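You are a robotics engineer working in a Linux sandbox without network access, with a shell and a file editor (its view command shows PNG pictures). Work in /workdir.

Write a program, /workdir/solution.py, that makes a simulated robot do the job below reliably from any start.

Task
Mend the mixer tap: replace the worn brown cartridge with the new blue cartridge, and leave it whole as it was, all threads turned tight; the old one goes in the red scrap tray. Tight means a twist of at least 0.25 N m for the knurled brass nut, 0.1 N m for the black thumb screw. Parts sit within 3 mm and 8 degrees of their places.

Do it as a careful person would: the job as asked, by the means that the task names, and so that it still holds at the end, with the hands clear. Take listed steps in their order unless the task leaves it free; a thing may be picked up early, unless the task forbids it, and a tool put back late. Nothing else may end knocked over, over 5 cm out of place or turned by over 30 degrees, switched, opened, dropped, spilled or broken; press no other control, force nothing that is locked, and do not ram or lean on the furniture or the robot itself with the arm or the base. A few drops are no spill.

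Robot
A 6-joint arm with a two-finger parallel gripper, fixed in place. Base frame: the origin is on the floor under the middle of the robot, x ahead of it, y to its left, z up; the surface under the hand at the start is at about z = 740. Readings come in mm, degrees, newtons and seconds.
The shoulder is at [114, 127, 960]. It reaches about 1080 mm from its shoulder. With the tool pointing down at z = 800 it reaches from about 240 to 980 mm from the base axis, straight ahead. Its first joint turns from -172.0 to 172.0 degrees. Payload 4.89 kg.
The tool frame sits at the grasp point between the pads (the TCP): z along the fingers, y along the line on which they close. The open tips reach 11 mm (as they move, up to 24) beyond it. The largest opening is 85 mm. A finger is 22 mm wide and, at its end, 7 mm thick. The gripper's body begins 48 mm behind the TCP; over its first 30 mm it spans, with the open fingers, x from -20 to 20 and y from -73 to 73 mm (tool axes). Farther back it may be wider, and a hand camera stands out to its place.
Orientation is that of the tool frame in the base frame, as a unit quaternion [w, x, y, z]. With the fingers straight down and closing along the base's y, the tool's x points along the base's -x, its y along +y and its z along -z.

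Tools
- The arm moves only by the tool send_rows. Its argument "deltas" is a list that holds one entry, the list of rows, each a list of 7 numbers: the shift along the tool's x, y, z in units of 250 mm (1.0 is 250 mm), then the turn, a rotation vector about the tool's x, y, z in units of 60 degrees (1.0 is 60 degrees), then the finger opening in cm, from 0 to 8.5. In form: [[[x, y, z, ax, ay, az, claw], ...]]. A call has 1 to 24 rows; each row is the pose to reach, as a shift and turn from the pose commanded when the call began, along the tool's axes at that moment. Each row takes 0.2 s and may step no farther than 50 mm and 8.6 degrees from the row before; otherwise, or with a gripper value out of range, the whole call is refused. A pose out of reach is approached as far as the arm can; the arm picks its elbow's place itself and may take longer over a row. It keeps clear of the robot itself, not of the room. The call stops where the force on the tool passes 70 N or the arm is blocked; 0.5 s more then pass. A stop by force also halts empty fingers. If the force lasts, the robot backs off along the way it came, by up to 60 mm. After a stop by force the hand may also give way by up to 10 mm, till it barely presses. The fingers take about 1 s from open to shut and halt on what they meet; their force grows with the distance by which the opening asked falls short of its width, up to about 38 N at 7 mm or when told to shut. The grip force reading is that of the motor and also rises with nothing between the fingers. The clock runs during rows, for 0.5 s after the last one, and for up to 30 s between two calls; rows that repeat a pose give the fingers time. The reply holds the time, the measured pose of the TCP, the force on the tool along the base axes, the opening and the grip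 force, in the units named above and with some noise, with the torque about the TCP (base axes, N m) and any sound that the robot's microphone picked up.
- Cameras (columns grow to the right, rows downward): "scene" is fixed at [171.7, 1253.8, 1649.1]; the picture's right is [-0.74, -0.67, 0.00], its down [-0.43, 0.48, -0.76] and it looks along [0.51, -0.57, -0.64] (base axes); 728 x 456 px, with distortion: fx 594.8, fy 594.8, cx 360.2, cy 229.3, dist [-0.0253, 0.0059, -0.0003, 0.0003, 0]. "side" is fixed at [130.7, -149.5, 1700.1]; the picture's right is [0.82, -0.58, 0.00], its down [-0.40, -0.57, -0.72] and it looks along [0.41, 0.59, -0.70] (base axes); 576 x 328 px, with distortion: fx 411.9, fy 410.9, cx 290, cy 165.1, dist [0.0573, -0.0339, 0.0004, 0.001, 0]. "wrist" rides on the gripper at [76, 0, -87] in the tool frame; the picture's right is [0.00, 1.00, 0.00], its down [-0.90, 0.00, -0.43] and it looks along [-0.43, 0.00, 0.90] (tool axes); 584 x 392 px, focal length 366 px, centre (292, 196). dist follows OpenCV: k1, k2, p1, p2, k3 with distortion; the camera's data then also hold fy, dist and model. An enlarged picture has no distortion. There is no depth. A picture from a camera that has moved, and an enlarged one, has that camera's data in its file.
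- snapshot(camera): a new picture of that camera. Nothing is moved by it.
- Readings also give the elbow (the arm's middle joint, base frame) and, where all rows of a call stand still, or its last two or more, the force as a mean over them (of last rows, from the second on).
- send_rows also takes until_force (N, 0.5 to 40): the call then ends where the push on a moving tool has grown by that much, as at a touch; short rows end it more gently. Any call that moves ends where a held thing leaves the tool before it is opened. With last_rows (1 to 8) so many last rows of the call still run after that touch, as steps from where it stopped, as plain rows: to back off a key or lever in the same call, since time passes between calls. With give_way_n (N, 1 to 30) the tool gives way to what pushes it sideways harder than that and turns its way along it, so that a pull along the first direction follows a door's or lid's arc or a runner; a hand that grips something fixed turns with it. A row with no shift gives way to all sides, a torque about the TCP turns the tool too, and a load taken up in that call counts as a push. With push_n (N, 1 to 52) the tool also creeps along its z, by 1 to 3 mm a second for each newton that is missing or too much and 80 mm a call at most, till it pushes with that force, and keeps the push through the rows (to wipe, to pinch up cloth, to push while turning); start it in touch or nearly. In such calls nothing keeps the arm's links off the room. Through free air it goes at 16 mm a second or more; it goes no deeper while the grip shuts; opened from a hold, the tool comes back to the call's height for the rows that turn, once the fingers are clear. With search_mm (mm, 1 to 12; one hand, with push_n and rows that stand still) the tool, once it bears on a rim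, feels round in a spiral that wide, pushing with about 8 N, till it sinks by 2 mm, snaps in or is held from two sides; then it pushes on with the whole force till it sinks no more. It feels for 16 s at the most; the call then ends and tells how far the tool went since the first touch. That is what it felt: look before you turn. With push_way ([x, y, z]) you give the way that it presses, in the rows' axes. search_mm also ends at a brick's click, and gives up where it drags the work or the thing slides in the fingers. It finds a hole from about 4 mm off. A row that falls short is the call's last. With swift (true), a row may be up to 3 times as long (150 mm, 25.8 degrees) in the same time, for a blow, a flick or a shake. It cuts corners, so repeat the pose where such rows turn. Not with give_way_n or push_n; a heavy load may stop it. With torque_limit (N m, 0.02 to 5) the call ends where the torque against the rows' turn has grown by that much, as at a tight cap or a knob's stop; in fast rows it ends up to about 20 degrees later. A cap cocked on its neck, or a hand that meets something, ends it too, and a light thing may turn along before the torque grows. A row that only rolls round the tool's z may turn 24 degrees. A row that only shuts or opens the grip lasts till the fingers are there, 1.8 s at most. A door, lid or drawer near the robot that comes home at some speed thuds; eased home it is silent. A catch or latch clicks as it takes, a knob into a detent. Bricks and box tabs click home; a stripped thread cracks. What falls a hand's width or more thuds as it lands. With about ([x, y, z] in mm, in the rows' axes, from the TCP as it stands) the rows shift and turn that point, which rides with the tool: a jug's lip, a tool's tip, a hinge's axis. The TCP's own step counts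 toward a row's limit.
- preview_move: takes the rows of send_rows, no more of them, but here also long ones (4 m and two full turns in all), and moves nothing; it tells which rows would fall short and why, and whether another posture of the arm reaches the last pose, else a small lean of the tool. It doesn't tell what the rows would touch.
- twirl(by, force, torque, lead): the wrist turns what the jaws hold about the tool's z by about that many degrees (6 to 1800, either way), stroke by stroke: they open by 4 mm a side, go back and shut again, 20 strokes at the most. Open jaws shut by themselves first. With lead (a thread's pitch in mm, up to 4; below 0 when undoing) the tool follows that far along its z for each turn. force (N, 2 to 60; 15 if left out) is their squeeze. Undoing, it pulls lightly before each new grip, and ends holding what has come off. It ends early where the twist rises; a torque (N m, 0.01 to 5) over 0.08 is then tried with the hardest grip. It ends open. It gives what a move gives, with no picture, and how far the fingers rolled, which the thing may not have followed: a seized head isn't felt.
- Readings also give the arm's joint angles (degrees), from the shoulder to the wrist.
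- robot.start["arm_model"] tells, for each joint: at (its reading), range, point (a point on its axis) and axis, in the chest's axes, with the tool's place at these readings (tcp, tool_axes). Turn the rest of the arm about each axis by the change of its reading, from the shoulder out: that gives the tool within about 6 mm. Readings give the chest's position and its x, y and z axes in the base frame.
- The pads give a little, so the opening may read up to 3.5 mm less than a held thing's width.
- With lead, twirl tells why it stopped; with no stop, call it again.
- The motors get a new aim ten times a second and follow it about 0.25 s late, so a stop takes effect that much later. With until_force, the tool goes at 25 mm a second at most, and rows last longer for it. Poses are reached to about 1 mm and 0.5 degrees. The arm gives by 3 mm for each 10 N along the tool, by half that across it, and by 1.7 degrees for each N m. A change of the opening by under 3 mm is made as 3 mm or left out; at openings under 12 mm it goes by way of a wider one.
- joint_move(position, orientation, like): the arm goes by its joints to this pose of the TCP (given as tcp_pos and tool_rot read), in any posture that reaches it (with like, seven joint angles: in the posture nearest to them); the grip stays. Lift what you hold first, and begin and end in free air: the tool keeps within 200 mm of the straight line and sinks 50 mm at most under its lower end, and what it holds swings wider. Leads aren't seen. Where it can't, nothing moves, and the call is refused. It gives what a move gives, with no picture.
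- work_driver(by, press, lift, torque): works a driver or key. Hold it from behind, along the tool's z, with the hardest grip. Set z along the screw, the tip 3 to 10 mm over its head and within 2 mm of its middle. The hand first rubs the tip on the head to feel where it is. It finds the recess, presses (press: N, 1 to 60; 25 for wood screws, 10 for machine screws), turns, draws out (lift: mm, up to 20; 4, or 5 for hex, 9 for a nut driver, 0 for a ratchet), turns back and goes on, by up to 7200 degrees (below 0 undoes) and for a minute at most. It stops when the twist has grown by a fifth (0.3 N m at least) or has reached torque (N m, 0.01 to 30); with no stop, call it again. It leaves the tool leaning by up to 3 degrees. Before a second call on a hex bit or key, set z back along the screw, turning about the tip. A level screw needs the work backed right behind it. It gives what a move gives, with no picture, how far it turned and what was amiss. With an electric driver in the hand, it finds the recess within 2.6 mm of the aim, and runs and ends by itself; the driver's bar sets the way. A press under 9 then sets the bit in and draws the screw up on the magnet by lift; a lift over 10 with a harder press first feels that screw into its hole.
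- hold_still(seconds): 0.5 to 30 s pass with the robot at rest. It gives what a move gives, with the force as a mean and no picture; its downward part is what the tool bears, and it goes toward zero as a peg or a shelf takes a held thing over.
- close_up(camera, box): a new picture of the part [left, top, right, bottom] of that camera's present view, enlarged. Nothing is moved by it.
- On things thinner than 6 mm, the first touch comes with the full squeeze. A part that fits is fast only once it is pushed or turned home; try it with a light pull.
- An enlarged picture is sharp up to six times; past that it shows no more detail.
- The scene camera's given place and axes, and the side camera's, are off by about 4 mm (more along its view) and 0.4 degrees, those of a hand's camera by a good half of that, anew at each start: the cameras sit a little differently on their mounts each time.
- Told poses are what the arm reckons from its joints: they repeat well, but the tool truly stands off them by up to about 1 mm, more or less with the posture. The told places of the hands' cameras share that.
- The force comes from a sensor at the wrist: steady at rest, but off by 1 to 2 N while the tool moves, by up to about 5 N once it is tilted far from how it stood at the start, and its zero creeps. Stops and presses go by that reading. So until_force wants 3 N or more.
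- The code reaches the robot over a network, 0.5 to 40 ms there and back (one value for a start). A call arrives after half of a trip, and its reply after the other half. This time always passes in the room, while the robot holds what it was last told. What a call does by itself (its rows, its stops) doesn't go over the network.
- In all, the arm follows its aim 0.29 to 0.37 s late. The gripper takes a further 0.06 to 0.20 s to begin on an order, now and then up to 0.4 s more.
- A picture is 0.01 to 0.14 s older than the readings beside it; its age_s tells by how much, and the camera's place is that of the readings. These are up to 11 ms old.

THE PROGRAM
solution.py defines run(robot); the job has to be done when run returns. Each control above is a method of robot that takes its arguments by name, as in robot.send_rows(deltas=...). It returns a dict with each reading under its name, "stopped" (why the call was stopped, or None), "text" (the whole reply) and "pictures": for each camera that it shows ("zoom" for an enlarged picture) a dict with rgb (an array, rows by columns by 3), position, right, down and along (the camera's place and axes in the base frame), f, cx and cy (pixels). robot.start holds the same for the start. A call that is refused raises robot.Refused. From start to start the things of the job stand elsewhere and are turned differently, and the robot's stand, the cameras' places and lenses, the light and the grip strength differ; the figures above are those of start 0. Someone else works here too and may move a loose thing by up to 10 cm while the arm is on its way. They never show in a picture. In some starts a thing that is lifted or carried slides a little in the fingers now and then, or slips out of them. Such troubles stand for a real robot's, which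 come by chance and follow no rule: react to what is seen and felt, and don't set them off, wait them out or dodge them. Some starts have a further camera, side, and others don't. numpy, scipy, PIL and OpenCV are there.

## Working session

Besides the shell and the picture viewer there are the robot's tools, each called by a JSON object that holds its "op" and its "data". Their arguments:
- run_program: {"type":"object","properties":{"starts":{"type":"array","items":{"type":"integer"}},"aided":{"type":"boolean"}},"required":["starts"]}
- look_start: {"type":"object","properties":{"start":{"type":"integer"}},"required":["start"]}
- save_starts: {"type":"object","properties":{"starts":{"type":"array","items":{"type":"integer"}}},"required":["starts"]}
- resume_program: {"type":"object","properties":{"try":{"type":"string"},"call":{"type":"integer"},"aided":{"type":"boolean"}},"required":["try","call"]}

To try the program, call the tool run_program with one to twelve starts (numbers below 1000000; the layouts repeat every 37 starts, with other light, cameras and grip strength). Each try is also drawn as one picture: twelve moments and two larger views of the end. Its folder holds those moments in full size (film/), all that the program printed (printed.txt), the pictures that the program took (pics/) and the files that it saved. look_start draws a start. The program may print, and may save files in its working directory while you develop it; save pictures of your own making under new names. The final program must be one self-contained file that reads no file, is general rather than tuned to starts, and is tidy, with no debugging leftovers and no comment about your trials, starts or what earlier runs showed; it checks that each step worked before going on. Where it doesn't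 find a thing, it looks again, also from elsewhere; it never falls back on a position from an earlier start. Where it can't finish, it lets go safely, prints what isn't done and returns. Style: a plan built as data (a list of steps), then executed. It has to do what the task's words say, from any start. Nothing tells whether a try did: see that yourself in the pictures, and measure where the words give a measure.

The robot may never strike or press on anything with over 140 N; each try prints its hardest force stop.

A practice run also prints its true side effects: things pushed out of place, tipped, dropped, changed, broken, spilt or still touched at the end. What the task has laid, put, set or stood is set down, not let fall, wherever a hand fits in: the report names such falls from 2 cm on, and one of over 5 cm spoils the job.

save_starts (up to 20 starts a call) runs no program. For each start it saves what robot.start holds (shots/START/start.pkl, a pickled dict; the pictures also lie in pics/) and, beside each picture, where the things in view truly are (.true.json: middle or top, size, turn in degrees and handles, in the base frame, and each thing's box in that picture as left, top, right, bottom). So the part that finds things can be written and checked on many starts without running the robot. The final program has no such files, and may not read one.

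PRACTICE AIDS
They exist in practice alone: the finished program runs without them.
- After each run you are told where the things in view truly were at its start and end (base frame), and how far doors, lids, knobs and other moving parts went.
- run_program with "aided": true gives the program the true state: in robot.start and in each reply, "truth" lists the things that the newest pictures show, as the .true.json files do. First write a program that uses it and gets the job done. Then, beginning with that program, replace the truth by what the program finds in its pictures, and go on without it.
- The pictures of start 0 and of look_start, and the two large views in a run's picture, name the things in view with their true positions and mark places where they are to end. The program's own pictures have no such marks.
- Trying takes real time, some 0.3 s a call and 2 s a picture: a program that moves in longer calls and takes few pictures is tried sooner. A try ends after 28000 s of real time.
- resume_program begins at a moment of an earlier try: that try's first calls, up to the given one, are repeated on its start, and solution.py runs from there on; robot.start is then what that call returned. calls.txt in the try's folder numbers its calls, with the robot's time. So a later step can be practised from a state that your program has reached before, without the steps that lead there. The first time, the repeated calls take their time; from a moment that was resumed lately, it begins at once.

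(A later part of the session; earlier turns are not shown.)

```bash
cd /workdir && cat src/p5.py devlog.py mk.sh; ls runs/017_start1
```

```text
# ----------------------------------------------------------------- the job

STROKE = 330.0


class Job(Bench):
    """The steps of the repair. Each can be run again after a trouble, and goes on from what it finds."""

    def __init__(self, robot):
        super().__init__(robot)
        self.room = None  # points on the bench, and which of them were seen to be bare

    # -- taking and setting down

    def can_work_at(self, tool):
        return self.arm.can_reach(tool) and self.arm.can_reach(at_height(tool, TRAVEL_Z))

    def is_clear(self, part, tool, margin):
        """Whether the opened hand keeps off the bench and all else, at this pose."""
        points = apply(tool, hand_points(part.width + 14))
        return points[:, 2].min() > self.floor_at(xy_of(tool)) + 1 and not self.surroundings(part).holds(points, margin).any()

    @staticmethod
    def grasp(part, side, lean=0.0):
        """The tool's pose on a part, in the part's frame."""
        back = finger_reach(part.width) - 7 + 9 * abs(np.sin(np.radians(lean)))
        return shift(z=part.pinch + 7) @ turn(z=side) @ turn(y=lean) @ shift(z=back) @ turn(x=180)

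    def choose_grasp(self, part, goal=None):
        """The pose in which to take the part; best one that also reaches the part's goal."""
        place, fitted = self.place_of(part), part.holder is not None
        options = []
        for lean in (0,) if fitted else (0, 8, -8, 16, -16, 24, -24, 32, -32):
            for rank, side in enumerate(part.sides):
                grasp = self.grasp(part, side, lean)
                if self.can_work_at(place @ grasp):
                    cost = abs(lean) + abs(self.arm.posture(place @ grasp)[1]) / 60 + (rank if part.sides is not ANY_SIDE else 0)
                    options.append((cost + 50 * (goal is not None and not self.can_work_at(goal @ grasp)), place @ grasp))
        for margin in (5, 2):
            for _, tool in sorted(options, key=lambda option: option[0]):
                if fitted or self.is_clear(part, tool, margin):
                    return tool
        raise Trouble(f"the hand can't get at the {part.name}")

    def surround(self, part, tool):
        """Brings the open jaws down round the part."""
        arm = self.arm
        arm.opening = part.width + 14
        self.travel(tool)
        above = shift(z=min(part.height - part.pinch + 6, TRAVEL_Z - tool[2, 3])) @ tool
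        arm.line(above, step=30)
        arm.trim(above)
        if arm.feel_down(tool[2, 3], step=4.0):
            raise Trouble(f"the fingers met something over the {part.name}")
        arm.trim(tool)
        arm.tare()

    def check_grip(self, part):
        if not -4 < self.arm.gap - part.width < 4:
            raise Trouble(f"the {part.name} isn't between the fingers")

    def clasp(self, part):
        self.arm.grip(0)
        self.check_grip(part)

    def lift(self, part):
        """Draws the clasped part off the tap, or off the bench."""
        arm, fitted = self.arm, part.holder is not None
        place, holder = self.place_of(part), part.holder
        self.attach(part, HAND)
        if not arm.rise(min(part.entry + 6 if fitted else 8, TRAVEL_Z - arm.aim[2, 3]), step=4.0,
                        until_force=20 if part.name == "cover" else 7) and arm.gap > part.width - 4:
            self.attach(part, holder, place)
            raise Trouble(f"the {part.name} doesn't come free")
        arm.line(at_height(arm.aim, TRAVEL_Z), step=25, rest=1)
        self.check_hold(part)

    def check_hold(self, part):
        self.check_grip(part)
        if not self.inspect(part):
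            raise Trouble(f"the {part.name} can't be made out in the hand")

    def take(self, part, goal=None):
        if part.holder is not HAND:
            self.locate(part.holder or part)
            self.surround(part, self.choose_grasp(part, goal))
            self.clasp(part)
            self.lift(part)

    def release(self, part, holder):
        """Opens the jaws and leaves the part with holder."""
        arm = self.arm
        self.attach(part, holder)
        arm.grip(part.width + 12)
        arm.rise(min(part.height - part.pinch + 6, TRAVEL_Z - arm.aim[2, 3]), step=10)

    def set_down(self, part, goal):
        """Stands the held part at goal, feeling for the surface."""
        arm = self.arm
        self.travel(goal @ inverse(part.pose))
        arm.line(shift(z=20) @ goal @ inverse(part.pose), step=30, rest=1)
        self.check_hold(part)
        tool = goal @ inverse(part.pose)
        arm.line(shift(z=6) @ tool, step=8)
        touched = arm.feel_down(tool[2, 3] - 4, force=3.0)
        self.check_grip(part)
        if not touched or arm.pose[2, 3] > tool[2, 3] + 3:
            raise Trouble(f"the {part.name} doesn't meet the surface where it should")
        self.release(part, None)
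        part.pose = standing(xy_of(part.pose), (goal @ inverse(part.rest))[2, 3], heading_of(part.pose)) @ part.rest

    def parking_places(self, part):
        """Bare places in reach for the held part, the roomiest and nearest first."""
        points, bare = self.room
        bare = bare.copy()
        for edge in self.surroundings().edges[:, 0]:
            bare &= norm(points[..., :2] - edge[:2]) > 4
        space = 5.0 * cv2.distanceTransform(np.pad(bare, 1).astype(np.uint8), cv2.DIST_L2, 5)[1:-1, 1:-1]
        to_tap = norm(points[..., :2] - xy_of(self.tap.pose))
        cost = to_tap / 8 + 3 * np.maximum(0, 55 - space) + 10 * (BOARD_Z - points[..., 2])
        cost[(space < 30) | (to_tap < 115)] = np.inf
        for index in np.argsort(cost[::2, ::2], axis=None)[:np.isfinite(cost[::2, ::2]).sum()]:
            point = points[::2, ::2].reshape(-1, 3)[index]
            for swing in (0, 30, -30, 60, -60, 90, -90):
                tool = self.arm.with_wrist(pointing_down(point, TRAVEL_Z, 0), swing)
                goal = standing(point, point[2], heading_of(tool @ part.pose)) @ part.rest
                tool = goal @ inverse(part.pose)
                if not self.can_work_at(tool):
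                    continue
                local = apply(inverse(self.board) @ goal, part.shape.edges[:, 0]) - apply(inverse(self.board), points[0, 0])
                if map_coordinates(space, local[:, :2].T / 5.0, order=1).min() > 8 and self.is_clear(part, tool, 12):
                    yield goal
                    break

    def lay_aside(self, part):
        """Sets the held part down on a bare place, after a look at that place."""
        for _ in range(4):
            goal = next(self.parking_places(part), None)
            if goal is None:
                break
            patch = (ring(part.width / 2 + 12, 0) + ring(10, 0)).at(at_height(goal, self.floor_at(xy_of(goal))))
            self.travel(next(self.viewpoints(None, patch, 0), goal @ inverse(part.pose)))
            view = self.wide_view()
            self.review(view)
            points = patch.seen_from(view.camera[:3, 3], self.in_the_way(None, self.arm.pose))[None, :, 0]
            bare = points.size and (self.matches(view, points, GREEN) | self.matches(view, points, TAN)).mean() > 0.85
            if bare and self.is_clear(part, goal @ inverse(part.pose), 8):
                return self.set_down(part, goal)
            self.room[1][norm(self.room[0][..., :2] - xy_of(goal)) < 20] = False
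        raise Trouble(f"there is no room for the {part.name}")

    # -- threads

    def is_fast(self):
        """Tries the clasped part with a light pull."""
        self.arm.rest()
        height = self.arm.aim[2, 3]
        fast = self.arm.load(-5.0, 3.0)
        self.arm.line(at_height(self.arm.aim, height), step=2.5)
        return fast

    def surround_thread(self, part, wrist):
        self.locate(self.tap)
        self.surround(part, self.arm.with_wrist(self.tap.pose @ shift(z=part.pose[2, 3]) @ self.grasp(part, 0), wrist))

    def stroke(self, part, angle, **options):
        """Turns the clasped part along its thread; tells whether it went all the way."""
        arm, before = self.arm, self.arm.wrist
        went = arm.roll(angle, part.pitch * angle / 360, **options)
        part.pose[2, 3] = np.clip(part.pose[2, 3] - part.pitch * (arm.wrist - before) / 360, part.seat, part.seat + part.thread)
        return went

    def swing_back(self, part, wrist):
        self.arm.grip(part.width + 10)
        self.arm.roll(wrist - self.arm.wrist)

    def undo(self, part):
        """Unscrews the part till a light pull lifts it; ends with the jaws on it."""
        self.surround_thread(part, STROKE / 2)
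        for _ in range(8):
            self.clasp(part)
            self.stroke(part, -STROKE)
            if part.pose[2, 3] > part.seat + part.thread - 0.1 and not self.is_fast():
                return
            self.swing_back(part, STROKE / 2)
        raise Trouble(f"the {part.name} doesn't come off its thread")

    def wind_up(self, part):
        """Turns on by degrees while the twist grows; tells whether it reached the part's torque."""
        arm = self.arm
        for count in range(25):
            arm.rest()
            twist = arm.twist - self.no_twist
            if twist >= part.torque:
                return True
            if arm.wrist > WRIST_LIMIT - 2 or (count > 3 and twist < 0.04):
                break
            self.stroke(part, float(np.clip(20 * (part.torque - twist), 1.0, 3.0)))
        return False

    def tighten(self, part):
        """Screws the part down: briskly at first, slowly near its seat, and at last to its torque."""
        arm = self.arm
        self.surround_thread(part, -STROKE / 2)
        for _ in range(9):
            self.clasp(part)
            self.no_twist = arm.twist
            arm.rest()
            arm.load(4.0, 3.0)
            brisk = min(STROKE / 2 - arm.wrist, 360 * (part.pose[2, 3] - part.seat) / part.pitch - 200)
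            free = brisk < 24 or self.stroke(part, brisk, torque_limit=0.12)
            tight = False
            while not tight and arm.wrist < STROKE / 2 - 5:
                if not free:
                    tight = self.wind_up(part)
                if not tight and arm.wrist < STROKE / 2 - 5:
                    free = self.stroke(part, min(120.0, STROKE / 2 - arm.wrist), step=5.0, torque_limit=0.07)
            arm.rest()
            arm.load(0.0, 3.0)
            if tight:
                break
            self.swing_back(part, -STROKE / 2)
        else:
            raise Trouble(f"the {part.name} doesn't get tight")
        part.pose = shift(z=part.seat)
        arm.grip(part.width + 12)
        arm.line(at_height(arm.aim, TRAVEL_Z), step=15, rest=1)
        self.check_seat(part)

    # -- fitting

    def check_seat(self, part):
        """Looks whether a fitted part is down on its seat."""
        self.locate(self.tap, self.arm.wrist)
        if not self.inspect(part):
            raise Trouble(f"the {part.name} can't be made out on the tap")
        if abs(part.pose[2, 3] - part.seat) > 1.5:
            raise Trouble(f"the {part.name} stands {part.pose[2, 3] - part.seat:.1f} mm off its seat")
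        part.pose = shift(z=part.seat)

    def goal_of(self, part):
        """The part's place on the tap; one with a thread may face any way."""
        goal = self.tap.pose @ shift(z=part.seat)
        if part.pitch and part.holder is HAND:
            goal = goal @ turn(z=self.arm.posture(goal @ inverse(part.pose))[1])
        return goal

    def offer(self, part, slack):
        """Brings the part to the tap and lowers it till it rests within slack of its seat."""
        arm = self.arm
        self.take(part, None if part.pitch else self.goal_of(part))
        if not self.can_work_at(self.goal_of(part) @ inverse(part.pose)):
            self.lay_aside(part)
            self.take(part, None if part.pitch else self.goal_of(part))
        self.locate(self.tap, arm.posture(self.goal_of(part) @ inverse(part.pose))[1])
        self.travel(self.goal_of(part) @ inverse(part.pose))
        self.check_hold(part)
        goal, foot = self.goal_of(part), part.pose[:3, 3]
        tool = goal @ inverse(part.pose)
        above = at_height(tool, min(tool[2, 3] + part.entry + 4, TRAVEL_Z))
        arm.trim(at_height(tool, TRAVEL_Z), foot)
        if arm.line(above, step=4.0, until_force=4.0):
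            arm.trim(above, foot)
            arm.tare()
            arm.feel_down(tool[2, 3] - 2.5)
        self.check_hold(part)
        miss = inverse(goal) @ self.place_of(part)
        if miss[2, 3] > slack or norm(miss[:2, 3]) > 2 or lean_of(miss) > 5:
            raise Trouble(f"the {part.name} doesn't go on: it stands {miss[2, 3]:.1f} mm high")

    # -- the steps

    def find_things(self):
        for _ in range(3):
            fixed = [name for name in self.robot.start["pictures"] if name != "wrist"]
            self.board = find_board([View(self.robot.snapshot(camera=name)["pictures"][name]) for name in fixed])
            if self.board is not None:
                break
            self.arm.go(turn(z=-20) @ self.arm.aim)
        else:
            raise Trouble("the work board is nowhere to be seen")
        view = self.search(self.tap, self.tray, self.parts["new"])
        self.calibrate()
        view.camera = view.told @ self.error
        rim = frame(-BOARD_HALF[0], BOARD_HALF[0], BOARD_HALF[1], 0, spacing=10)
        self.board, _, _ = fit(rim, self.board, [view], (15, 15, 0, 0, 0, 4), windows=(30, 15, 8, 4))
        points = apply(self.board, grid((-55, 0), BOARD_HALF + [55, 0], 5.0))
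        on_board = apply(inverse(self.board), points)[..., 0] > -BOARD_HALF[0]
        points[~on_board, 2] = TABLE_Z
        bare = np.where(on_board, self.matches(view, points, GREEN), self.matches(view, points, TAN))
        bare = cv2.medianBlur(bare.astype(np.uint8), 3) > 0
        bare[1:] &= on_board[1:] == on_board[:-1]
        self.room = points, bare

    def loosen_screw(self, screw, lever):
        """The undone screw stays in the lever's hole, and goes along with the lever."""
        self.undo(screw)
        self.arm.feel_down(self.arm.aim[2, 3] - 3, force=3.0)
        self.release(screw, self.tap)

    def remove(self, part, rider=None):
        if part.holder is self.tap and part.pitch:
            self.undo(part)
            self.lift(part)
        elif part.holder is self.tap:
            if rider:
                rider.holder, rider.pose = part, shift(z=rider.seat - part.seat)
            self.take(part)
        if part.holder is HAND:
            self.lay_aside(part)

    def scrap(self, part):
        self.take(part)
        self.locate(self.tray)
        floor = self.tray.pose @ shift(z=TRAY_FLOOR)
        for inward in (0, 12, 24):
            xy = xy_of(floor) * (1 - inward / norm(xy_of(floor)))
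            tool = self.arm.with_wrist(pointing_down(xy, TRAVEL_Z, 0), 0)
            goal = standing(xy, floor[2, 3], heading_of(tool @ part.pose))
            if self.can_work_at(goal @ inverse(part.pose)):
                break
        else:
            raise Trouble("the scrap tray is out of reach")
        self.set_down(part, goal)
        self.check_scrap(part)

    def check_scrap(self, part):
        self.locate(part)
        if np.abs(apply(inverse(self.tray.pose), part.pose[:3, 3])[:2]).max() > 40:
            raise Trouble(f"the {part.name} isn't in the scrap tray")

    def push_on(self, part, force, rider=None):
        self.offer(part, 2.5)
        self.arm.rest()
        self.arm.load(force, 3 + GIVE * force)
        self.arm.load(0.0, 3 + GIVE * force)
        if force > 20 and not self.is_fast():
            raise Trouble(f"the {part.name} hasn't snapped on")
        self.release(part, self.tap)
        part.pose = shift(z=part.seat)
        if rider:
            rider.holder, rider.pose = self.tap, shift(z=rider.seat + rider.thread)
        self.check_seat(part)

    def screw_on(self, part):
        if part.holder is not self.tap:
            self.offer(part, part.thread + 1.5)
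            self.release(part, self.tap)
            part.pose = shift(z=part.seat + part.thread)
        self.tighten(part)

    def recover(self):
        """After a trouble: notes what has left the hand, frees the jaws from the tap and rises."""
        arm, part = self.arm, self.held()
        arm.rest()
        if part is not None and arm.gap < part.width - 4:
            self.attach(part, None)
            part.pose = standing(xy_of(part.pose), BOARD_Z, heading_of(part.pose)) @ part.rest
        if self.held() is None and arm.opening == 0:
            arm.grip(arm.gap + 12)
        if arm.aim[2, 3] < TRAVEL_Z:
            arm.line(at_height(arm.aim, TRAVEL_Z), step=5.0, until_force=20)

    def withdraw(self):
        """Sets down what the hand still holds and takes the hand clear of the work."""
        if self.held() is not None:
            self.lay_aside(self.held())
        if self.board is not None:
            self.overlook()


PLAN = [
    ("find the tap, the new cartridge and the tray", Job.find_things, [], {}),
    ("undo the thumb screw", Job.loosen_screw, ["screw", "lever"], {}),
    ("take off the lever", Job.remove, ["lever", "screw"], {}),
    ("take off the cover", Job.remove, ["cover"], {}),
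    ("take off the nut", Job.remove, ["nut"], {}),
    ("put the worn cartridge in the scrap tray", Job.scrap, ["old"], {}),
    ("put in the new cartridge", Job.push_on, ["new"], {"force": 6.0}),
    ("screw the nut on tight", Job.screw_on, ["nut"], {}),
    ("press on the cover", Job.push_on, ["cover"], {"force": 28.0}),
    ("put on the lever", lambda job, lever, screw: job.push_on(lever, 5.0, screw), ["lever", "screw"], {}),
    ("turn the thumb screw tight", Job.screw_on, ["screw"], {}),
    ("take the hand clear", Job.withdraw, [], {}),
]


def run(robot):
    job = Job(robot)
    for index, (text, step, names, options) in enumerate(PLAN):
        for _ in range(4):
            try:
                step(job, *(job.parts[name] for name in names), **options)
                break
            except (Trouble, robot.Refused) as trouble:
                print(f"Could not {text}: {trouble}.")
                job.recover()
        else:
            print("Not done: " + "; ".join(text for text, *_ in PLAN[index:]) + ".")
            return
    print("The tap is mended.")


# ======== development logging
np.set_printoptions(precision=2,suppress=True,linewidth=200)
import functools, json, traceback, time as _time
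_LOG=open('log.txt','w'); _S={'t':0,'n':0,'truth':{},'depth':0}
_NAMES={'tap':'mixer tap','worn cartridge':'worn brown cartridge','new cartridge':'blue cartridge','nut':'nut','cover':'chrome cover','lever':'tap lever','thumb screw':'black thumb screw','scrap tray':'red scrap tray'}
_MID={'tap':(29.7,0,45),'worn cartridge':(1.5,0,29),'new cartridge':(1.5,0,29),'nut':(0,0,13.5),'cover':(0,0,18),'lever':(36.5,0,14.5),'thumb screw':(0,0,11),'scrap tray':(0,0,11)}
def log(*a): print(f"{_S['t']:6.1f} #{_S['n']:<3d}"+' '*_S['depth'],*a,file=_LOG,flush=True)
def _v(T): return np.r_[T[:3,3],rotation_of(T)]
class _Robot:
    def __init__(s,r): s._r=r; s.start=r.start; s.Refused=r.Refused
    def __getattr__(s,name):
        f=getattr(s._r,name)
        def call(**kw):
            r=f(**kw); _S['n']+=1; _S['t']=r.get('time_s',_S['t'])
            if 'truth' in r:
                for t in r['truth']:
                    t['n']=_S['n']; _S['truth'][t['name']]=t
            if name=='send_rows':
                rows=kw['deltas'][0]; L=np.array(rows[-1])*([250]*3+[60]*3+[10])
                extra=[l[:70] for l in r['text'].split('\n') if l.startswith(('heard','stopped','out of')) or 'reach' in l]
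                log(f"  .{len(rows)} {np.round(L,1).tolist()} {({k:v for k,v in kw.items() if k!='deltas'}) or ''} p{r['tcp_pos']} j{r['joint angles'][-1]} F{r.get('mean force',r['force'])} T{r['wrist_torque'][2]} g{r['finger_gap']}",*extra)
            else: log('  .'+name,kw)
            return r
        return call
def _cmp(job,part):
    if part.pose is None: return ''
    P=job.place_of(part); out=f"{part.name} at {P[:3,3]} h{heading_of(P):.1f} lean{lean_of(P):.1f}"
    if part.holder is not None: out+=f" rel{_v(part.pose if part.holder is not HAND else turn(x=180)@part.pose)}"
    t=next((t for k,t in _S['truth'].items() if _NAMES[part.name] in k),None)
    if t and t['n']>=_S['n']-1: out+=f" | err{apply(P,_MID[part.name])-t['centre']} {wrap(heading_of(P)-t['yaw']+90):.1f} tilt{t.get('tilt')}"
    return out
def _wrap(cls,name):
    f=getattr(cls,name)
    @functools.wraps(f)
    def g(self,*a,**k):
        parts=[x for x in a if isinstance(x,Part)]
        if name not in('spot','settle'): log('>',name,*[p.name for p in parts])
        _S['depth']+=1
        try: r=f(self,*a,**k)
        except Trouble as e: _S['depth']-=1; log('!',name,e); raise
        _S['depth']-=1
        if name=='settle': log('  settle',parts[0].name,r[0][:3,3],f'h{heading_of(r[0]):.0f} share {r[1]:.2f}')
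        elif name=='calibrate': log('< cal',_v(self.error),_cmp(self,self.tap))
        elif name in('locate','inspect','spot'): log('<',name,r if isinstance(r,(bool,np.bool_)) else '',f"s{_S.get('share',0):.2f}",_cmp(self,parts[0]))
        elif name in('is_fast','wind_up'): log('<',name,r)
        return r
    setattr(cls,name,g)
for _n in 'locate inspect spot settle calibrate search'.split(): _wrap(Bench,_n)
for _n in 'take surround lift set_down lay_aside undo tighten offer is_fast wind_up check_seat recover'.split(): _wrap(Job,_n)
_fit=fit
def fit(*a,**k):
    r=_fit(*a,**k); _S['share']=r[2]; return r
_run=run
def run(robot):
    try: _run(_Robot(robot))
    except Exception:
        log(traceback.format_exc()); print(traceback.format_exc()[-500:])
#!/bin/bash
cd /workdir; cat src/p[1-9].py > solution.py
[ "$1" = final ] || cat devlog.py $1 >> solution.py
python3 -c "import ast;ast.parse(open('solution.py').read())"
calls.txt
film
film.png
log.txt
pics
printed.txt
solution.py
```

View /workdir/runs/017_start1/film.png

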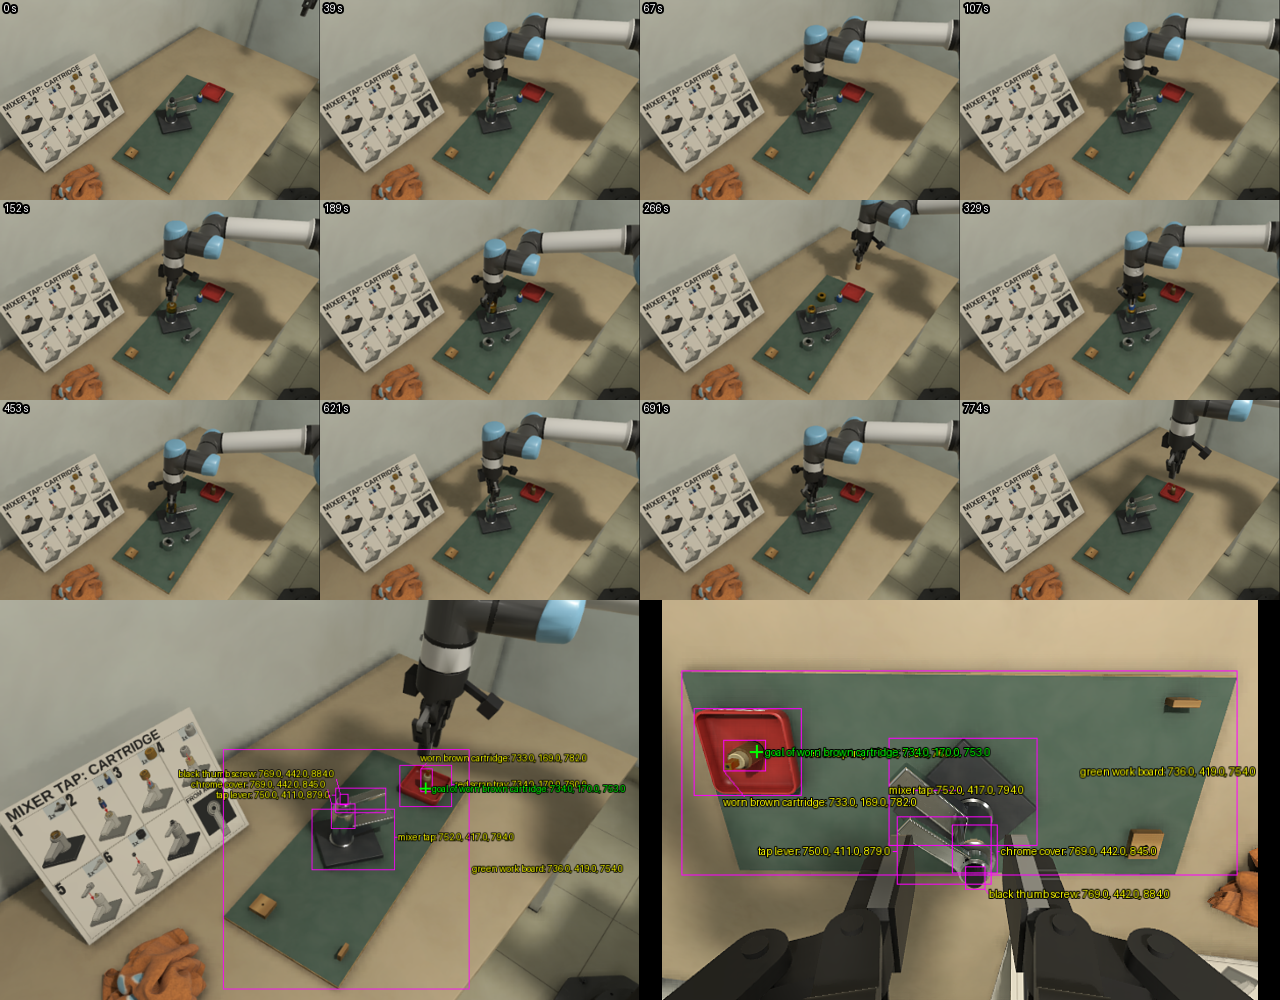

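```bash
cd /workdir && grep -v '  \.' runs/017_start1/log.txt | cut -c1-200 | head -150 | grep -i "cover"; sed -n '/> surround nut/,$p' runs/017_start1/log.txt | awk '/#3[0-7][0-9] /' | cut -c1-200 | sed -n 1,85p
```

```text
 128.4 #80  > take cover
 132.6 #85   > surround cover
 148.2 #97   > lift cover
 151.9 #99    > inspect cover
 151.9 #100   < inspect True s0.95 cover at [768.7  443.61 896.19] h-122.3 lean0.6 rel[  0.33  -0.48 -33.51  -0.1   -0.52  29.94] | err[-0.17  1.73 -0.81] 0.7 tilt0
 151.9 #100 > lay_aside cover
 154.2 #102  > set_down cover
 157.4 #104   > inspect cover
 157.4 #105   < inspect True s0.90 cover at [688.46 551.61 769.  ] h-118.1 lean0.1 rel[  0.29  -0.36 -33.5    0.02  -0.42  29.94] | err[-0.51  1.62 -1.  ] 8.9 tilt0
 165.9 #112      settle cover [688.44 551.25 748.98] h-118 share 0.85
 165.9 #112   < spot True s0.85 cover at [688.44 551.25 748.98] h-118.1 lean0.0 | err[-0.56  0.25 -0.02] 8.9 tilt0
 243.3 #161      settle cover [688.11 551.53 749.  ] h-118 share 0.87
 243.3 #161   < spot True s0.87 cover at [688.11 551.53 749.  ] h-118.1 lean0.0 | err[-0.89  0.53 -0.  ] 8.9 tilt0
 397.4 #300    .1 [0.0, 0.0, 0.0, 0.0, 0.0, 0.0, 0.0]  p[769.3, 442.5, 864.3] j-165.1 F[1.49, -1.48, 0.44] T-0.01 g42.2
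 398.5 #301    .2 [0.0, 0.0, 0.0, 0.0, 0.0, 0.0, 0.0]  p[769.3, 442.5, 864.3] j-165.1 F[2.19, -1.46, 0.13] T-0.01 g42.2
 399.8 #302    .3 [-0.0, 0.0, 1.5, 0.0, 0.0, -0.0, 0.0]  p[769.3, 442.5, 864.3] j-165.1 F[1.67, -1.78, 3.37] T0.0 g42.2
 401.1 #303    .3 [-0.0, 0.0, 0.5, 0.0, 0.0, -0.0, 0.0]  p[769.3, 442.5, 864.3] j-165.1 F[1.58, -1.79, 3.61] T-0.01 g42.2
 402.4 #304    .3 [-0.0, 0.0, 0.4, -0.0, 0.0, -0.0, 0.0]  p[769.3, 442.5, 864.3] j-165.1 F[1.57, -1.75, 3.61] T-0.01 g42.2
 403.6 #305    .3 [-0.0, 0.0, 0.4, -0.0, 0.0, -0.0, 0.0]  p[769.3, 442.5, 864.3] j-165.1 F[1.25, -1.93, 5.39] T-0.01 g42.2
 407.5 #306    .14 [0.0, 0.0, 1.4, 0.0, 0.0, 330.1, 0.0] {'torque_limit': 0.12} p[769.1, 442.6, 862.7] j164.5 F[1.7, -2.6, 5.8] T0.03 g42.2
 408.6 #307    .2 [0.0, 0.0, 0.0, 0.0, 0.0, 0.0, 0.0]  p[769.1, 442.6, 862.7] j164.7 F[1.6, -2.37, 5.73] T0.04 g42.2
 409.9 #308    .3 [0.0, -0.0, -1.6, -0.0, 0.0, 0.0, 0.0]  p[769.1, 442.6, 862.7] j164.7 F[1.88, -2.24, 4.1] T0.03 g42.2
 411.2 #309    .3 [0.0, 0.0, -1.1, 0.0, 0.0, 0.0, 0.0]  p[769.1, 442.6, 862.7] j164.7 F[2.51, -1.96, 0.91] T0.03 g42.2
 412.3 #310    .1 [0.0, 0.0, 0.0, 0.0, 0.0, 0.0, 51.5]  p[768.5, 443.5, 862.8] j164.7 F[0.85, -0.7, 0.69] T-0.01 g52.1
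 415.7 #311    .14 [0.0, 0.0, 0.0, 0.0, 0.0, -329.7, 51.5]  p[768.6, 443.5, 862.3] j-164.9 F[0.3, 0.1, 0.0] T0.0 g52.1
 417.7 #312    .1 [0.0, 0.0, 0.0, 0.0, 0.0, 0.0, 0.0]  p[768.6, 442.6, 862.8] j-165.0 F[-0.68, -3.23, 0.29] T0.0 g42.2
 418.8 #313    .2 [0.0, 0.0, 0.0, 0.0, 0.0, 0.0, 0.0]  p[768.6, 442.6, 862.8] j-165.0 F[-1.07, -4.18, 0.14] T0.0 g42.2
 420.1 #314    .3 [0.0, 0.0, 1.5, 0.0, 0.0, -0.0, 0.0]  p[768.7, 442.6, 862.7] j-165.0 F[-1.71, -4.47, 3.42] T0.0 g42.2
 421.3 #315    .3 [0.0, 0.0, 0.5, 0.0, 0.0, -0.0, 0.0]  p[768.7, 442.6, 862.7] j-165.0 F[-1.73, -4.4, 3.62] T0.01 g42.2
 422.6 #316    .3 [0.0, 0.0, 0.4, 0.0, 0.0, -0.0, 0.0]  p[768.7, 442.6, 862.7] j-165.0 F[-1.64, -4.38, 3.64] T0.0 g42.2
 423.9 #317    .3 [0.0, 0.0, 0.4, 0.0, 0.0, -0.0, 0.0]  p[768.7, 442.7, 862.7] j-165.0 F[-2.11, -4.67, 5.4] T0.0 g42.2
 427.4 #318    .14 [0.0, 0.0, 1.4, 0.0, 0.0, 330.0, 0.0] {'torque_limit': 0.12} p[768.8, 442.6, 861.0] j164.8 F[-2.8, -4.6, 5.8] T0.04 g42.2
 428.5 #319    .2 [0.0, 0.0, 0.0, 0.0, 0.0, 0.0, 0.0]  p[768.8, 442.7, 861.0] j165.0 F[-2.98, -3.96, 5.73] T0.04 g42.2
 429.8 #320    .3 [0.0, 0.0, -1.6, 0.0, -0.0, 0.0, 0.0]  p[768.8, 442.7, 860.9] j165.1 F[-1.97, -3.58, 2.81] T0.03 g42.2
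 431.0 #321    .3 [0.0, 0.0, -0.7, 0.0, -0.0, 0.0, 0.0]  p[768.8, 442.7, 860.9] j165.1 F[-1.95, -3.29, 2.11] T-0.03 g42.2
 432.3 #322    .3 [0.0, 0.0, -0.4, 0.0, 0.0, 0.0, 0.0]  p[768.8, 442.7, 860.9] j165.1 F[-1.33, -2.72, 0.56] T0.01 g42.2
 434.0 #323    .1 [0.0, 0.0, 0.0, 0.0, 0.0, 0.0, 51.5]  p[768.9, 442.7, 860.9] j165.0 F[-0.17, 1.16, 0.13] T-0.01 g52.1
 437.5 #324    .14 [0.0, 0.0, 0.0, 0.0, 0.0, -330.0, 51.5]  p[769.0, 443.8, 861.2] j-165.0 F[0.5, 0.5, 1.0] T-0.01 g52.1
 439.7 #325    .1 [0.0, 0.0, 0.0, 0.0, 0.0, 0.0, 0.0]  p[769.1, 442.7, 861.3] j-165.0 F[1.52, -1.39, 0.74] T0.0 g42.2
 440.8 #326    .2 [0.0, 0.0, 0.0, 0.0, 0.0, 0.0, 0.0]  p[769.1, 442.7, 861.3] j-165.0 F[2.43, -2.36, 0.82] T-0.05 g42.2
 442.0 #327    .3 [0.0, 0.0, 1.3, 0.0, 0.0, -0.0, 0.0]  p[769.1, 442.7, 861.3] j-165.0 F[1.97, -2.77, 3.67] T-0.02 g42.2
 443.3 #328    .3 [0.0, 0.0, 0.4, 0.0, 0.0, -0.0, 0.0]  p[769.1, 442.7, 861.3] j-165.0 F[1.93, -2.72, 3.94] T0.03 g42.2
 446.0 #329    .10 [0.0, 0.0, 0.9, 0.0, 0.0, 220.6, 0.0] {'torque_limit': 0.12} p[768.8, 442.9, 860.5] j55.4 F[2.0, -2.7, 4.1] T0.03 g42.2
 451.1 #330    .22 [0.0, 0.0, 0.5, 0.0, 0.0, 109.6, 0.0] {'torque_limit': 0.07} p[769.0, 443.0, 860.0] j165.1 F[1.9, -2.6, 4.1] T0.04 g42.2
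 452.2 #331    .2 [0.0, 0.0, 0.0, 0.0, 0.0, 0.0, 0.0]  p[768.9, 443.0, 860.0] j165.2 F[2.73, -3.01, 3.45] T-0.03 g42.2
 453.4 #332    .3 [-0.0, 0.0, -0.9, -0.0, -0.0, -0.0, 0.0]  p[768.9, 443.0, 859.9] j165.3 F[2.83, -2.84, 1.81] T-0.03 g42.2
 454.7 #333    .3 [0.0, 0.0, -0.3, -0.0, -0.0, -0.0, 0.0]  p[768.9, 443.0, 859.9] j165.3 F[2.88, -3.02, 2.2] T0.02 g42.2
 456.0 #334    .3 [0.0, 0.0, -0.5, -0.0, -0.0, -0.0, 0.0]  p[768.9, 443.0, 859.9] j165.3 F[1.49, -1.27, 0.95] T-0.04 g42.2
 457.3 #335    .1 [0.0, 0.0, 0.0, 0.0, 0.0, 0.0, 51.5]  p[768.5, 443.4, 859.8] j165.3 F[0.48, -0.26, 0.41] T0.01 g52.1
 460.8 #336    .14 [0.0, 0.0, 0.0, 0.0, 0.0, -330.3, 51.5]  p[768.5, 443.4, 859.7] j-164.8 F[0.9, 0.6, 0.6] T0.01 g52.1
 462.7 #337    .1 [0.0, 0.0, 0.0, 0.0, 0.0, 0.0, 0.0]  p[768.6, 442.9, 860.0] j-164.9 F[0.54, -0.11, 0.8] T-0.02 g42.2
 463.8 #338    .2 [0.0, 0.0, 0.0, 0.0, 0.0, 0.0, 0.0]  p[768.6, 442.9, 860.0] j-164.9 F[0.27, 0.53, 0.87] T-0.04 g42.2
 465.1 #339    .3 [0.0, 0.0, 1.3, 0.0, 0.0, -0.0, 0.0]  p[768.6, 442.9, 859.9] j-164.9 F[0.04, 0.54, 2.73] T0.05 g42.2
 466.4 #340    .3 [0.0, 0.0, 0.7, 0.0, 0.0, -0.0, 0.0]  p[768.6, 442.9, 859.9] j-164.8 F[-0.22, 0.48, 4.95] T-0.04 g42.2
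 472.5 #341    .24 [0.0, 0.0, 0.5, 0.0, 0.0, 120.0, 0.0] {'torque_limit': 0.07} p[768.8, 443.1, 859.5] j-77.9 F[1.1, 0.8, 1.3] T-0.08 g42.2 stopped in row 19: the torque grew by the amount asked; the 
 472.5 #341  > wind_up nut
 473.6 #342     .2 [0.0, 0.0, 0.0, 0.0, 0.0, 0.0, 0.0]  p[768.8, 443.1, 859.5] j-78.2 F[0.55, 0.86, 0.88] T-0.03 g42.2
 474.5 #343     .1 [0.0, 0.0, 0.0, 0.0, 0.0, 3.0, 0.0]  p[768.8, 443.1, 859.5] j-75.2 F[1.8, 0.2, 0.6] T0.08 g42.2
 475.6 #344     .2 [0.0, 0.0, 0.0, 0.0, 0.0, 0.0, 0.0]  p[768.8, 443.1, 859.5] j-75.1 F[-0.09, 0.39, 0.95] T0.06 g42.2
 476.4 #345     .1 [0.0, 0.0, 0.0, 0.0, 0.0, 3.0, 0.0]  p[768.8, 443.1, 859.5] j-72.1 F[2.4, 0.5, 0.1] T0.13 g42.2
 477.5 #346     .2 [0.0, 0.0, 0.0, 0.0, 0.0, 0.0, 0.0]  p[768.8, 443.1, 859.5] j-72.0 F[0.44, 0.36, 0.71] T0.08 g42.2
 478.4 #347     .1 [0.0, 0.0, 0.0, 0.0, 0.0, 3.0, 0.0]  p[768.8, 443.1, 859.5] j-69.5 F[-0.5, -0.5, 1.1] T0.21 g42.2
 479.5 #348     .2 [0.0, 0.0, 0.0, 0.0, 0.0, 0.0, 0.0]  p[768.8, 443.1, 859.5] j-69.3 F[0.55, -0.11, 0.56] T0.11 g42.2
 480.4 #349     .1 [0.0, 0.0, 0.0, 0.0, 0.0, 3.0, 0.0]  p[768.8, 443.1, 859.5] j-66.7 F[1.8, 0.4, 0.6] T0.27 g42.2
 481.5 #350     .2 [0.0, 0.0, 0.0, 0.0, 0.0, 0.0, 0.0]  p[768.8, 443.1, 859.5] j-66.5 F[0.54, -0.01, 1.12] T0.17 g42.2
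 482.3 #351     .1 [0.0, 0.0, 0.0, 0.0, 0.0, 2.8, 0.0]  p[768.9, 443.1, 859.5] j-64.1 F[1.5, 0.5, 0.3] T0.41 g42.2
 483.4 #352     .2 [0.0, 0.0, 0.0, 0.0, 0.0, 0.0, 0.0]  p[768.9, 443.1, 859.5] j-63.7 F[0.22, 0.17, 0.79] T0.26 g42.2
 484.3 #353     .1 [0.0, 0.0, 0.0, 0.0, 0.0, 1.0, 0.0]  p[768.9, 443.1, 859.5] j-62.9 F[-0.2, -0.1, 0.2] T0.4 g42.2
 485.4 #354     .2 [0.0, 0.0, 0.0, 0.0, 0.0, 0.0, 0.0]  p[768.9, 443.1, 859.4] j-62.5 F[0.29, 0.22, 0.59] T0.19 g42.2
 486.3 #355     .1 [0.0, 0.0, 0.0, 0.0, 0.0, 2.4, 0.0]  p[768.9, 443.2, 859.4] j-60.7 F[0.6, 0.4, 0.1] T0.4 g42.2
 487.4 #356     .2 [0.0, 0.0, 0.0, 0.0, 0.0, 0.0, 0.0]  p[768.9, 443.2, 859.4] j-60.3 F[0.38, 0.46, 0.41] T0.29 g42.2
 488.2 #357     .1 [0.0, 0.0, 0.0, 0.0, 0.0, 1.0, 0.0]  p[768.9, 443.2, 859.4] j-59.4 F[0.7, -0.3, 0.1] T0.37 g42.2
 489.3 #358     .2 [0.0, 0.0, 0.0, 0.0, 0.0, 0.0, 0.0]  p[768.9, 443.2, 859.4] j-59.1 F[0.63, -0.13, 0.44] T0.21 g42.2
 490.2 #359     .1 [0.0, 0.0, 0.0, 0.0, 0.0, 2.0, 0.0]  p[768.9, 443.2, 859.4] j-57.7 F[0.2, 0.1, 0.7] T0.37 g41.4
 491.3 #360     .2 [0.0, 0.0, 0.0, 0.0, 0.0, 0.0, 0.0]  p[768.9, 443.2, 859.4] j-57.4 F[0.14, 0.27, 1.02] T0.27 g41.4
 492.2 #361     .1 [0.0, 0.0, 0.0, 0.0, 0.0, 1.0, 0.0]  p[768.9, 443.2, 859.4] j-56.4 F[-0.1, 0.0, 0.8] T0.33 g41.4
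 493.2 #362     .2 [0.0, 0.0, 0.0, 0.0, 0.0, 0.0, 0.0]  p[768.9, 443.2, 859.4] j-56.1 F[-0.23, 0.03, 1.08] T0.2 g41.4
 494.1 #363     .1 [0.0, 0.0, 0.0, 0.0, 0.0, 2.2, 0.0]  p[768.9, 443.3, 859.4] j-54.0 F[0.4, 0.3, 0.8] T0.28 g41.4
 495.2 #364     .2 [0.0, 0.0, 0.0, 0.0, 0.0, 0.0, 0.0]  p[769.0, 443.2, 859.4] j-53.8 F[0.26, 0.27, 1.16] T0.21 g41.4
 496.1 #365     .1 [0.0, 0.0, 0.0, 0.0, 0.0, 2.0, 0.0]  p[769.0, 443.2, 859.4] j-52.0 F[0.5, 0.3, 0.3] T0.16 g41.0
 497.2 #366     .2 [0.0, 0.0, 0.0, 0.0, 0.0, 0.0, 0.0]  p[769.0, 443.2, 859.4] j-51.8 F[0.19, 0.32, 0.77] T0.01 g41.0
 497.2 #366  < wind_up False
 498.0 #367    .24 [0.0, 0.0, 0.5, 0.0, 0.0, 120.0, 0.0] {'torque_limit': 0.07} p[769.0, 443.3, 859.4] j-50.7 F[-1.2, -0.2, 1.8] T-0.42 g40.7 stopped in row 2: the torque grew by the amount asked; the
 498.0 #367  > wind_up nut
 499.1 #368     .2 [0.0, 0.0, 0.0, 0.0, 0.0, 0.0, 0.0]  p[769.0, 443.3, 859.4] j-51.1 F[0.2, 0.38, 1.36] T-0.29 g40.7
 500.0 #369     .1 [0.0, 0.0, 0.0, 0.0, 0.0, 3.0, 0.0]  p[769.0, 443.3, 859.4] j-49.5 F[0.7, 0.3, 0.5] T0.46 g40.7
 501.0 #370     .2 [0.0, 0.0, 0.0, 0.0, 0.0, 0.0, 0.0]  p[769.0, 443.3, 859.4] j-49.2 F[0.6, 0.47, 0.95] T0.28 g40.7
 501.9 #371     .1 [0.0, 0.0, 0.0, 0.0, 0.0, 1.0, 0.0]  p[769.0, 443.3, 859.5] j-48.4 F[0.8, 0.1, 0.4] T0.46 g40.3
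 503.0 #372     .2 [0.0, 0.0, 0.0, 0.0, 0.0, 0.0, 0.0]  p[769.0, 443.3, 859.5] j-48.1 F[0.52, 0.1, 0.79] T0.28 g40.3
 503.9 #373     .1 [0.0, 0.0, 0.0, 0.0, 0.0, 1.0, 0.0]  p[769.0, 443.3, 859.5] j-47.5 F[0.6, -0.2, 0.7] T0.53 g40.3
 505.0 #374     .2 [0.0, 0.0, 0.0, 0.0, 0.0, 0.0, 0.0]  p[769.0, 443.3, 859.5] j-47.2 F[0.59, -0.18, 0.89] T0.34 g40.3
 505.0 #374  < wind_up True
 506.1 #375    .2 [0.0, 0.0, 0.0, 0.0, 0.0, 0.0, 0.0]  p[769.0, 443.3, 859.4] j-47.0 F[0.55, -0.1, 0.95] T0.24 g40.3
 507.3 #376    .1 [0.0, 0.0, 0.0, 0.0, 0.0, 0.0, 53.5]  p[769.0, 443.3, 859.5] j-46.4 F[0.34, 0.03, 0.42] T0.0 g54.0
 509.2 #377    .6 [-0.3, -0.0, -70.6, -0.0, 0.0, -0.0, 53.5]  p[769.0, 443.3, 929.8] j-46.5 F[0.9, 0.1, -0.1] T-0.02 g54.0
 509.2 #377  > check_seat nut
 509.2 #377   > locate tap
 510.4 #378      .2 [0.8, 0.0, -0.0, -0.0, 0.3, -0.8, 53.5]  p[768.5, 442.8, 929.7] j-47.4 F[0.5, 0.5, 0.2] T0.0 g54.0
```

```bash
cd /workdir && awk '/#(9[4-9]|10[0-9]) /' runs/017_start1/log.txt | grep -v settle | cut -c1-200; echo; awk '/#(54[0-9]|55[0-9]|56[0-9]|57[0-9]|58[0-5]) /' runs/017_start1/log.txt | grep -v settle | cut -c1-170 | awk '{print $2,$3,$9,$10,$14,$15,$16,$17,$18,$19,$20,$21,$22,$23}'; cat runs/017_start1/printed.txt | tail -20
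```

```text
 144.0 #94      .1 [0.2, 0.3, 0.1, 0.0, 0.0, -0.0, 62.0]  p[767.5, 443.0, 859.5] j-5.0 F[0.4, 0.2, 0.6] T0.0 g61.6
 144.9 #95      .1 [-1.1, -0.6, 0.0, 0.0, 0.0, -0.0, 62.0]  p[769.2, 442.8, 859.6] j-5.0 F[0.3, 0.0, 0.4] T0.0 g61.6
 146.0 #96      .2 [0.0, 0.0, 0.0, 0.0, 0.0, 0.0, 62.0]  p[769.2, 442.8, 859.6] j-5.0 F[0.24, 0.16, 0.33] T-0.01 g61.6
 148.2 #97     .1 [0.0, 0.0, 0.0, 0.0, 0.0, 0.0, 0.0]  p[769.3, 442.5, 859.9] j-5.0 F[1.58, -1.27, 0.47] T0.02 g48.3
 148.2 #97   > lift cover
 150.6 #98      .9 [0.0, 0.0, -34.0, 0.0, 0.0, -0.0, 0.0] {'until_force': 20} p[769.1, 443.2, 894.0] j-4.9 F[1.0, 0.0, 0.1] T-0.01 g48.3 heard: pop
 151.9 #99      .3 [0.0, 0.0, -36.4, 0.0, 0.0, -0.0, 0.0]  p[769.2, 443.4, 929.7] j-4.9 F[0.3, 0.8, 0.0] T-0.01 g48.3
 151.9 #99    > inspect cover
 151.9 #100      .close_up {'camera': 'wrist', 'box': [128, 156, 451, 372]}
 151.9 #100   < inspect True s0.95 cover at [768.7  443.61 896.19] h-122.3 lean0.6 rel[  0.33  -0.48 -33.51  -0.1   -0.52  29.94] | err[-0.17  1.73 -0.81] 0.7 tilt0
 151.9 #100 > lay_aside cover
 154.2 #101    .5 [-23.9, 137.3, 0.0, 0.0, 0.0, -4.3, 0.0]  p[725.9, 576.5, 929.9] j0.1 F[0.1, 0.6, 0.0] T-0.01 g47.9
 154.2 #102    .snapshot {'camera': 'wrist'}
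 154.2 #102  > set_down cover
 155.5 #103     .2 [45.0, -0.5, 0.0, -0.0, -0.5, -0.0, 0.0]  p[689.0, 551.5, 929.8] j0.0 F[0.5, 0.4, 0.4] T0.0 g47.9
 157.4 #104     .6 [1.2, -0.1, 127.5, -0.0, 0.0, -0.0, 0.0]  p[688.8, 551.3, 802.5] j0.0 F[0.4, 0.3, 0.8] T0.0 g47.9
 157.4 #104   > inspect cover
 157.4 #105      .close_up {'camera': 'wrist', 'box': [127, 156, 450, 372]}
 157.4 #105   < inspect True s0.90 cover at [688.46 551.61 769.  ] h-118.1 lean0.1 rel[  0.29  -0.36 -33.5    0.02  -0.42  29.94] | err[-0.51  1.62 -1.  ] 8.9 tilt0
 158.6 #106     .2 [0.1, 0.1, 14.0, -0.1, 0.1, 0.0, 0.0]  p[688.9, 551.5, 788.8] j0.0 F[0.6, 0.5, 0.8] T-0.01 g47.9
 160.5 #107     .7 [0.1, -0.0, 10.0, 0.0, 0.0, -0.0, 0.0] {'until_force': 3.0} p[688.9, 551.5, 782.1] j-0.1 F[1.2, 0.5, 1.5] T0.0 g47.9 stopped in row 7: the force on the tool changed by as much as wa
 161.6 #108     .1 [0.0, 0.0, 0.0, 0.0, 0.0, 0.0, 60.0]  p[688.9, 551.5, 782.1] j0.0 F[1.0, 0.25, 1.1] T0.0 g60.0
 163.1 #109     .4 [-0.2, 0.1, -30.5, -0.0, -0.0, -0.0, 60.0]  p[688.4, 551.7, 812.5] j0.0 F[0.4, 0.2, 0.6] T-0.02 g60.0
 163.1 #109 > undo nut
 163.1 #109  > locate tap

#540 .3 0.0, 0.0] j-165.1 F[0.76, 0.34, 2.33] T0.02 g17.5    
#541 .3 0.0, 0.0] j-165.1 F[0.55, 0.24, 4.49] T0.02 g17.5    
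#542 .24 120.0, 0.0] 442.9, 909.9] j-67.7 F[0.7, 0.3, 1.3] T-0.07 g17.5 stopped in
#542 >            
#543 .2 0.0, 0.0] j-67.9 F[0.45, 0.23, 0.78] T-0.02 g17.5    
#544 .1 3.0, 0.0] j-65.2 F[0.2, 0.1, 0.4] T0.08 g17.5    
#545 .2 0.0, 0.0] j-65.0 F[0.18, 0.61, 0.21] T0.03 g17.5    
#546 .1 2.8, 0.0] j-62.4 F[0.4, 0.4, 0.3] T0.1 g17.5    
#547 .2 0.0, 0.0] j-62.3 F[0.53, 0.81, 0.1] T0.05 g17.5    
#548 .1 2.4, 0.0] j-60.0 F[0.2, 0.3, 0.2] T0.11 g17.5    
#549 .2 0.0, 0.0] j-59.9 F[0.52, 0.2, 0.57] T0.05 g17.5    
#550 .1 2.4, 0.0] j-57.4 F[0.8, 0.5, 0.2] T0.1 g17.5    
#551 .2 0.0, 0.0] j-57.3 F[0.68, 0.53, 0.38] T0.04 g17.5    
#551 <            
#552 .24 120.0, 0.0] 442.9, 909.9] j-56.8 F[0.4, 0.6, -0.2] T-0.13 g17.5 stopped in
#552 >            
#553 .2 0.0, 0.0] j-57.1 F[0.41, 0.52, -0.21] T-0.03 g17.5    
#554 .1 3.0, 0.0] j-54.4 F[0.6, -0.1, 0.2] T0.16 g17.5    
#555 .2 0.0, 0.0] j-54.2 F[0.65, -0.12, 0.16] T0.06 g17.5    
#556 .1 2.2, 0.0] j-52.1 F[0.7, 0.2, 0.4] T0.17 g17.5    
#557 .2 0.0, 0.0] j-51.9 F[0.68, 0.24, 0.37] T0.06 g17.5    
#558 .1 2.2, 0.0] j-50.0 F[0.5, 0.1, 0.1] T0.16 g17.5    
#559 .2 0.0, 0.0] j-49.9 F[0.39, 0.12, 0.11] T0.06 g17.5    
#560 .1 2.2, 0.0] j-47.8 F[0.7, 0.2, 0.3] T0.16 g17.5    
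#561 .2 0.0, 0.0] j-47.6 F[0.58, 0.34, 0.4] T0.07 g17.5    
#562 .1 2.0, 0.0] j-46.0 F[0.6, 0.2, 1.0] T0.19 g17.5    
#563 .2 0.0, 0.0] j-45.7 F[0.51, 0.1, 0.92] T0.11 g17.5    
#564 .1 1.2, 0.0] j-44.6 F[0.3, -0.2, 0.6] T0.2 g17.5    
#565 .2 0.0, 0.0] j-44.4 F[0.27, 0.13, 0.63] T0.09 g17.5    
#566 .1 1.6, 0.0] j-43.2 F[0.3, 0.2, 1.2] T0.21 g17.5    
#567 .2 0.0, 0.0] j-43.0 F[0.36, 0.19, 0.74] T0.08 g17.5    
#568 .1 1.8, 0.0] j-41.4 F[0.1, 0.7, 0.7] T0.23 g17.5    
#569 .2 0.0, 0.0] j-41.1 F[0.06, 0.73, 0.65] T0.09 g17.5    
#570 .1 1.6, 0.0] j-39.7 F[0.3, 0.8, 0.1] T0.26 g17.5    
#571 .2 0.0, 0.0] j-39.4 F[0.5, 0.69, 0.11] T0.11 g17.5    
#572 .1 1.2, 0.0] j-38.6 F[1.5, -0.1, 0.0] T0.27 g17.5    
#573 .2 0.0, 0.0] j-38.2 F[0.74, 0.55, 0.04] T0.12 g17.5    
#574 .1 1.0, 0.0] j-37.6 F[0.6, 0.5, 0.4] T0.23 g17.5    
#575 .2 0.0, 0.0] j-37.4 F[0.58, 0.56, 0.31] T0.1 g17.5    
#576 .1 1.4, 0.0] j-36.4 F[0.9, 0.0, 0.1] T0.28 g17.5    
#577 .2 0.0, 0.0] j-36.1 F[0.58, 0.6, 0.19] T0.13 g17.5    
#578 .1 1.0, 0.0] j-35.1 F[0.6, 0.4, 0.5] T0.21 g17.5    
#579 .2 0.0, 0.0] j-34.9 F[0.73, 0.26, 0.52] T0.1 g17.5    
#580 .1 1.4, 0.0] j-33.9 F[1.0, 0.5, 0.3] T0.28 g17.5    
#581 .2 0.0, 0.0] j-33.6 F[0.92, 0.58, 0.3] T0.13 g17.5    
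#582 .1 1.0, 0.0] j-33.0 F[0.7, 0.4, 0.3] T0.35 g17.5    
#583 .2 0.0, 0.0] j-32.6 F[0.94, 0.5, 0.31] T0.17 g17.5    
#583 <            
#584 .2 0.0, 0.0] j-32.5 F[0.85, 0.56, 0.22] T0.1 g17.5    
#585 .1 0.0, 30.0] j-32.5 F[0.83, 0.55, 0.19] T0.01 g30.4    
The tap is mended.
```

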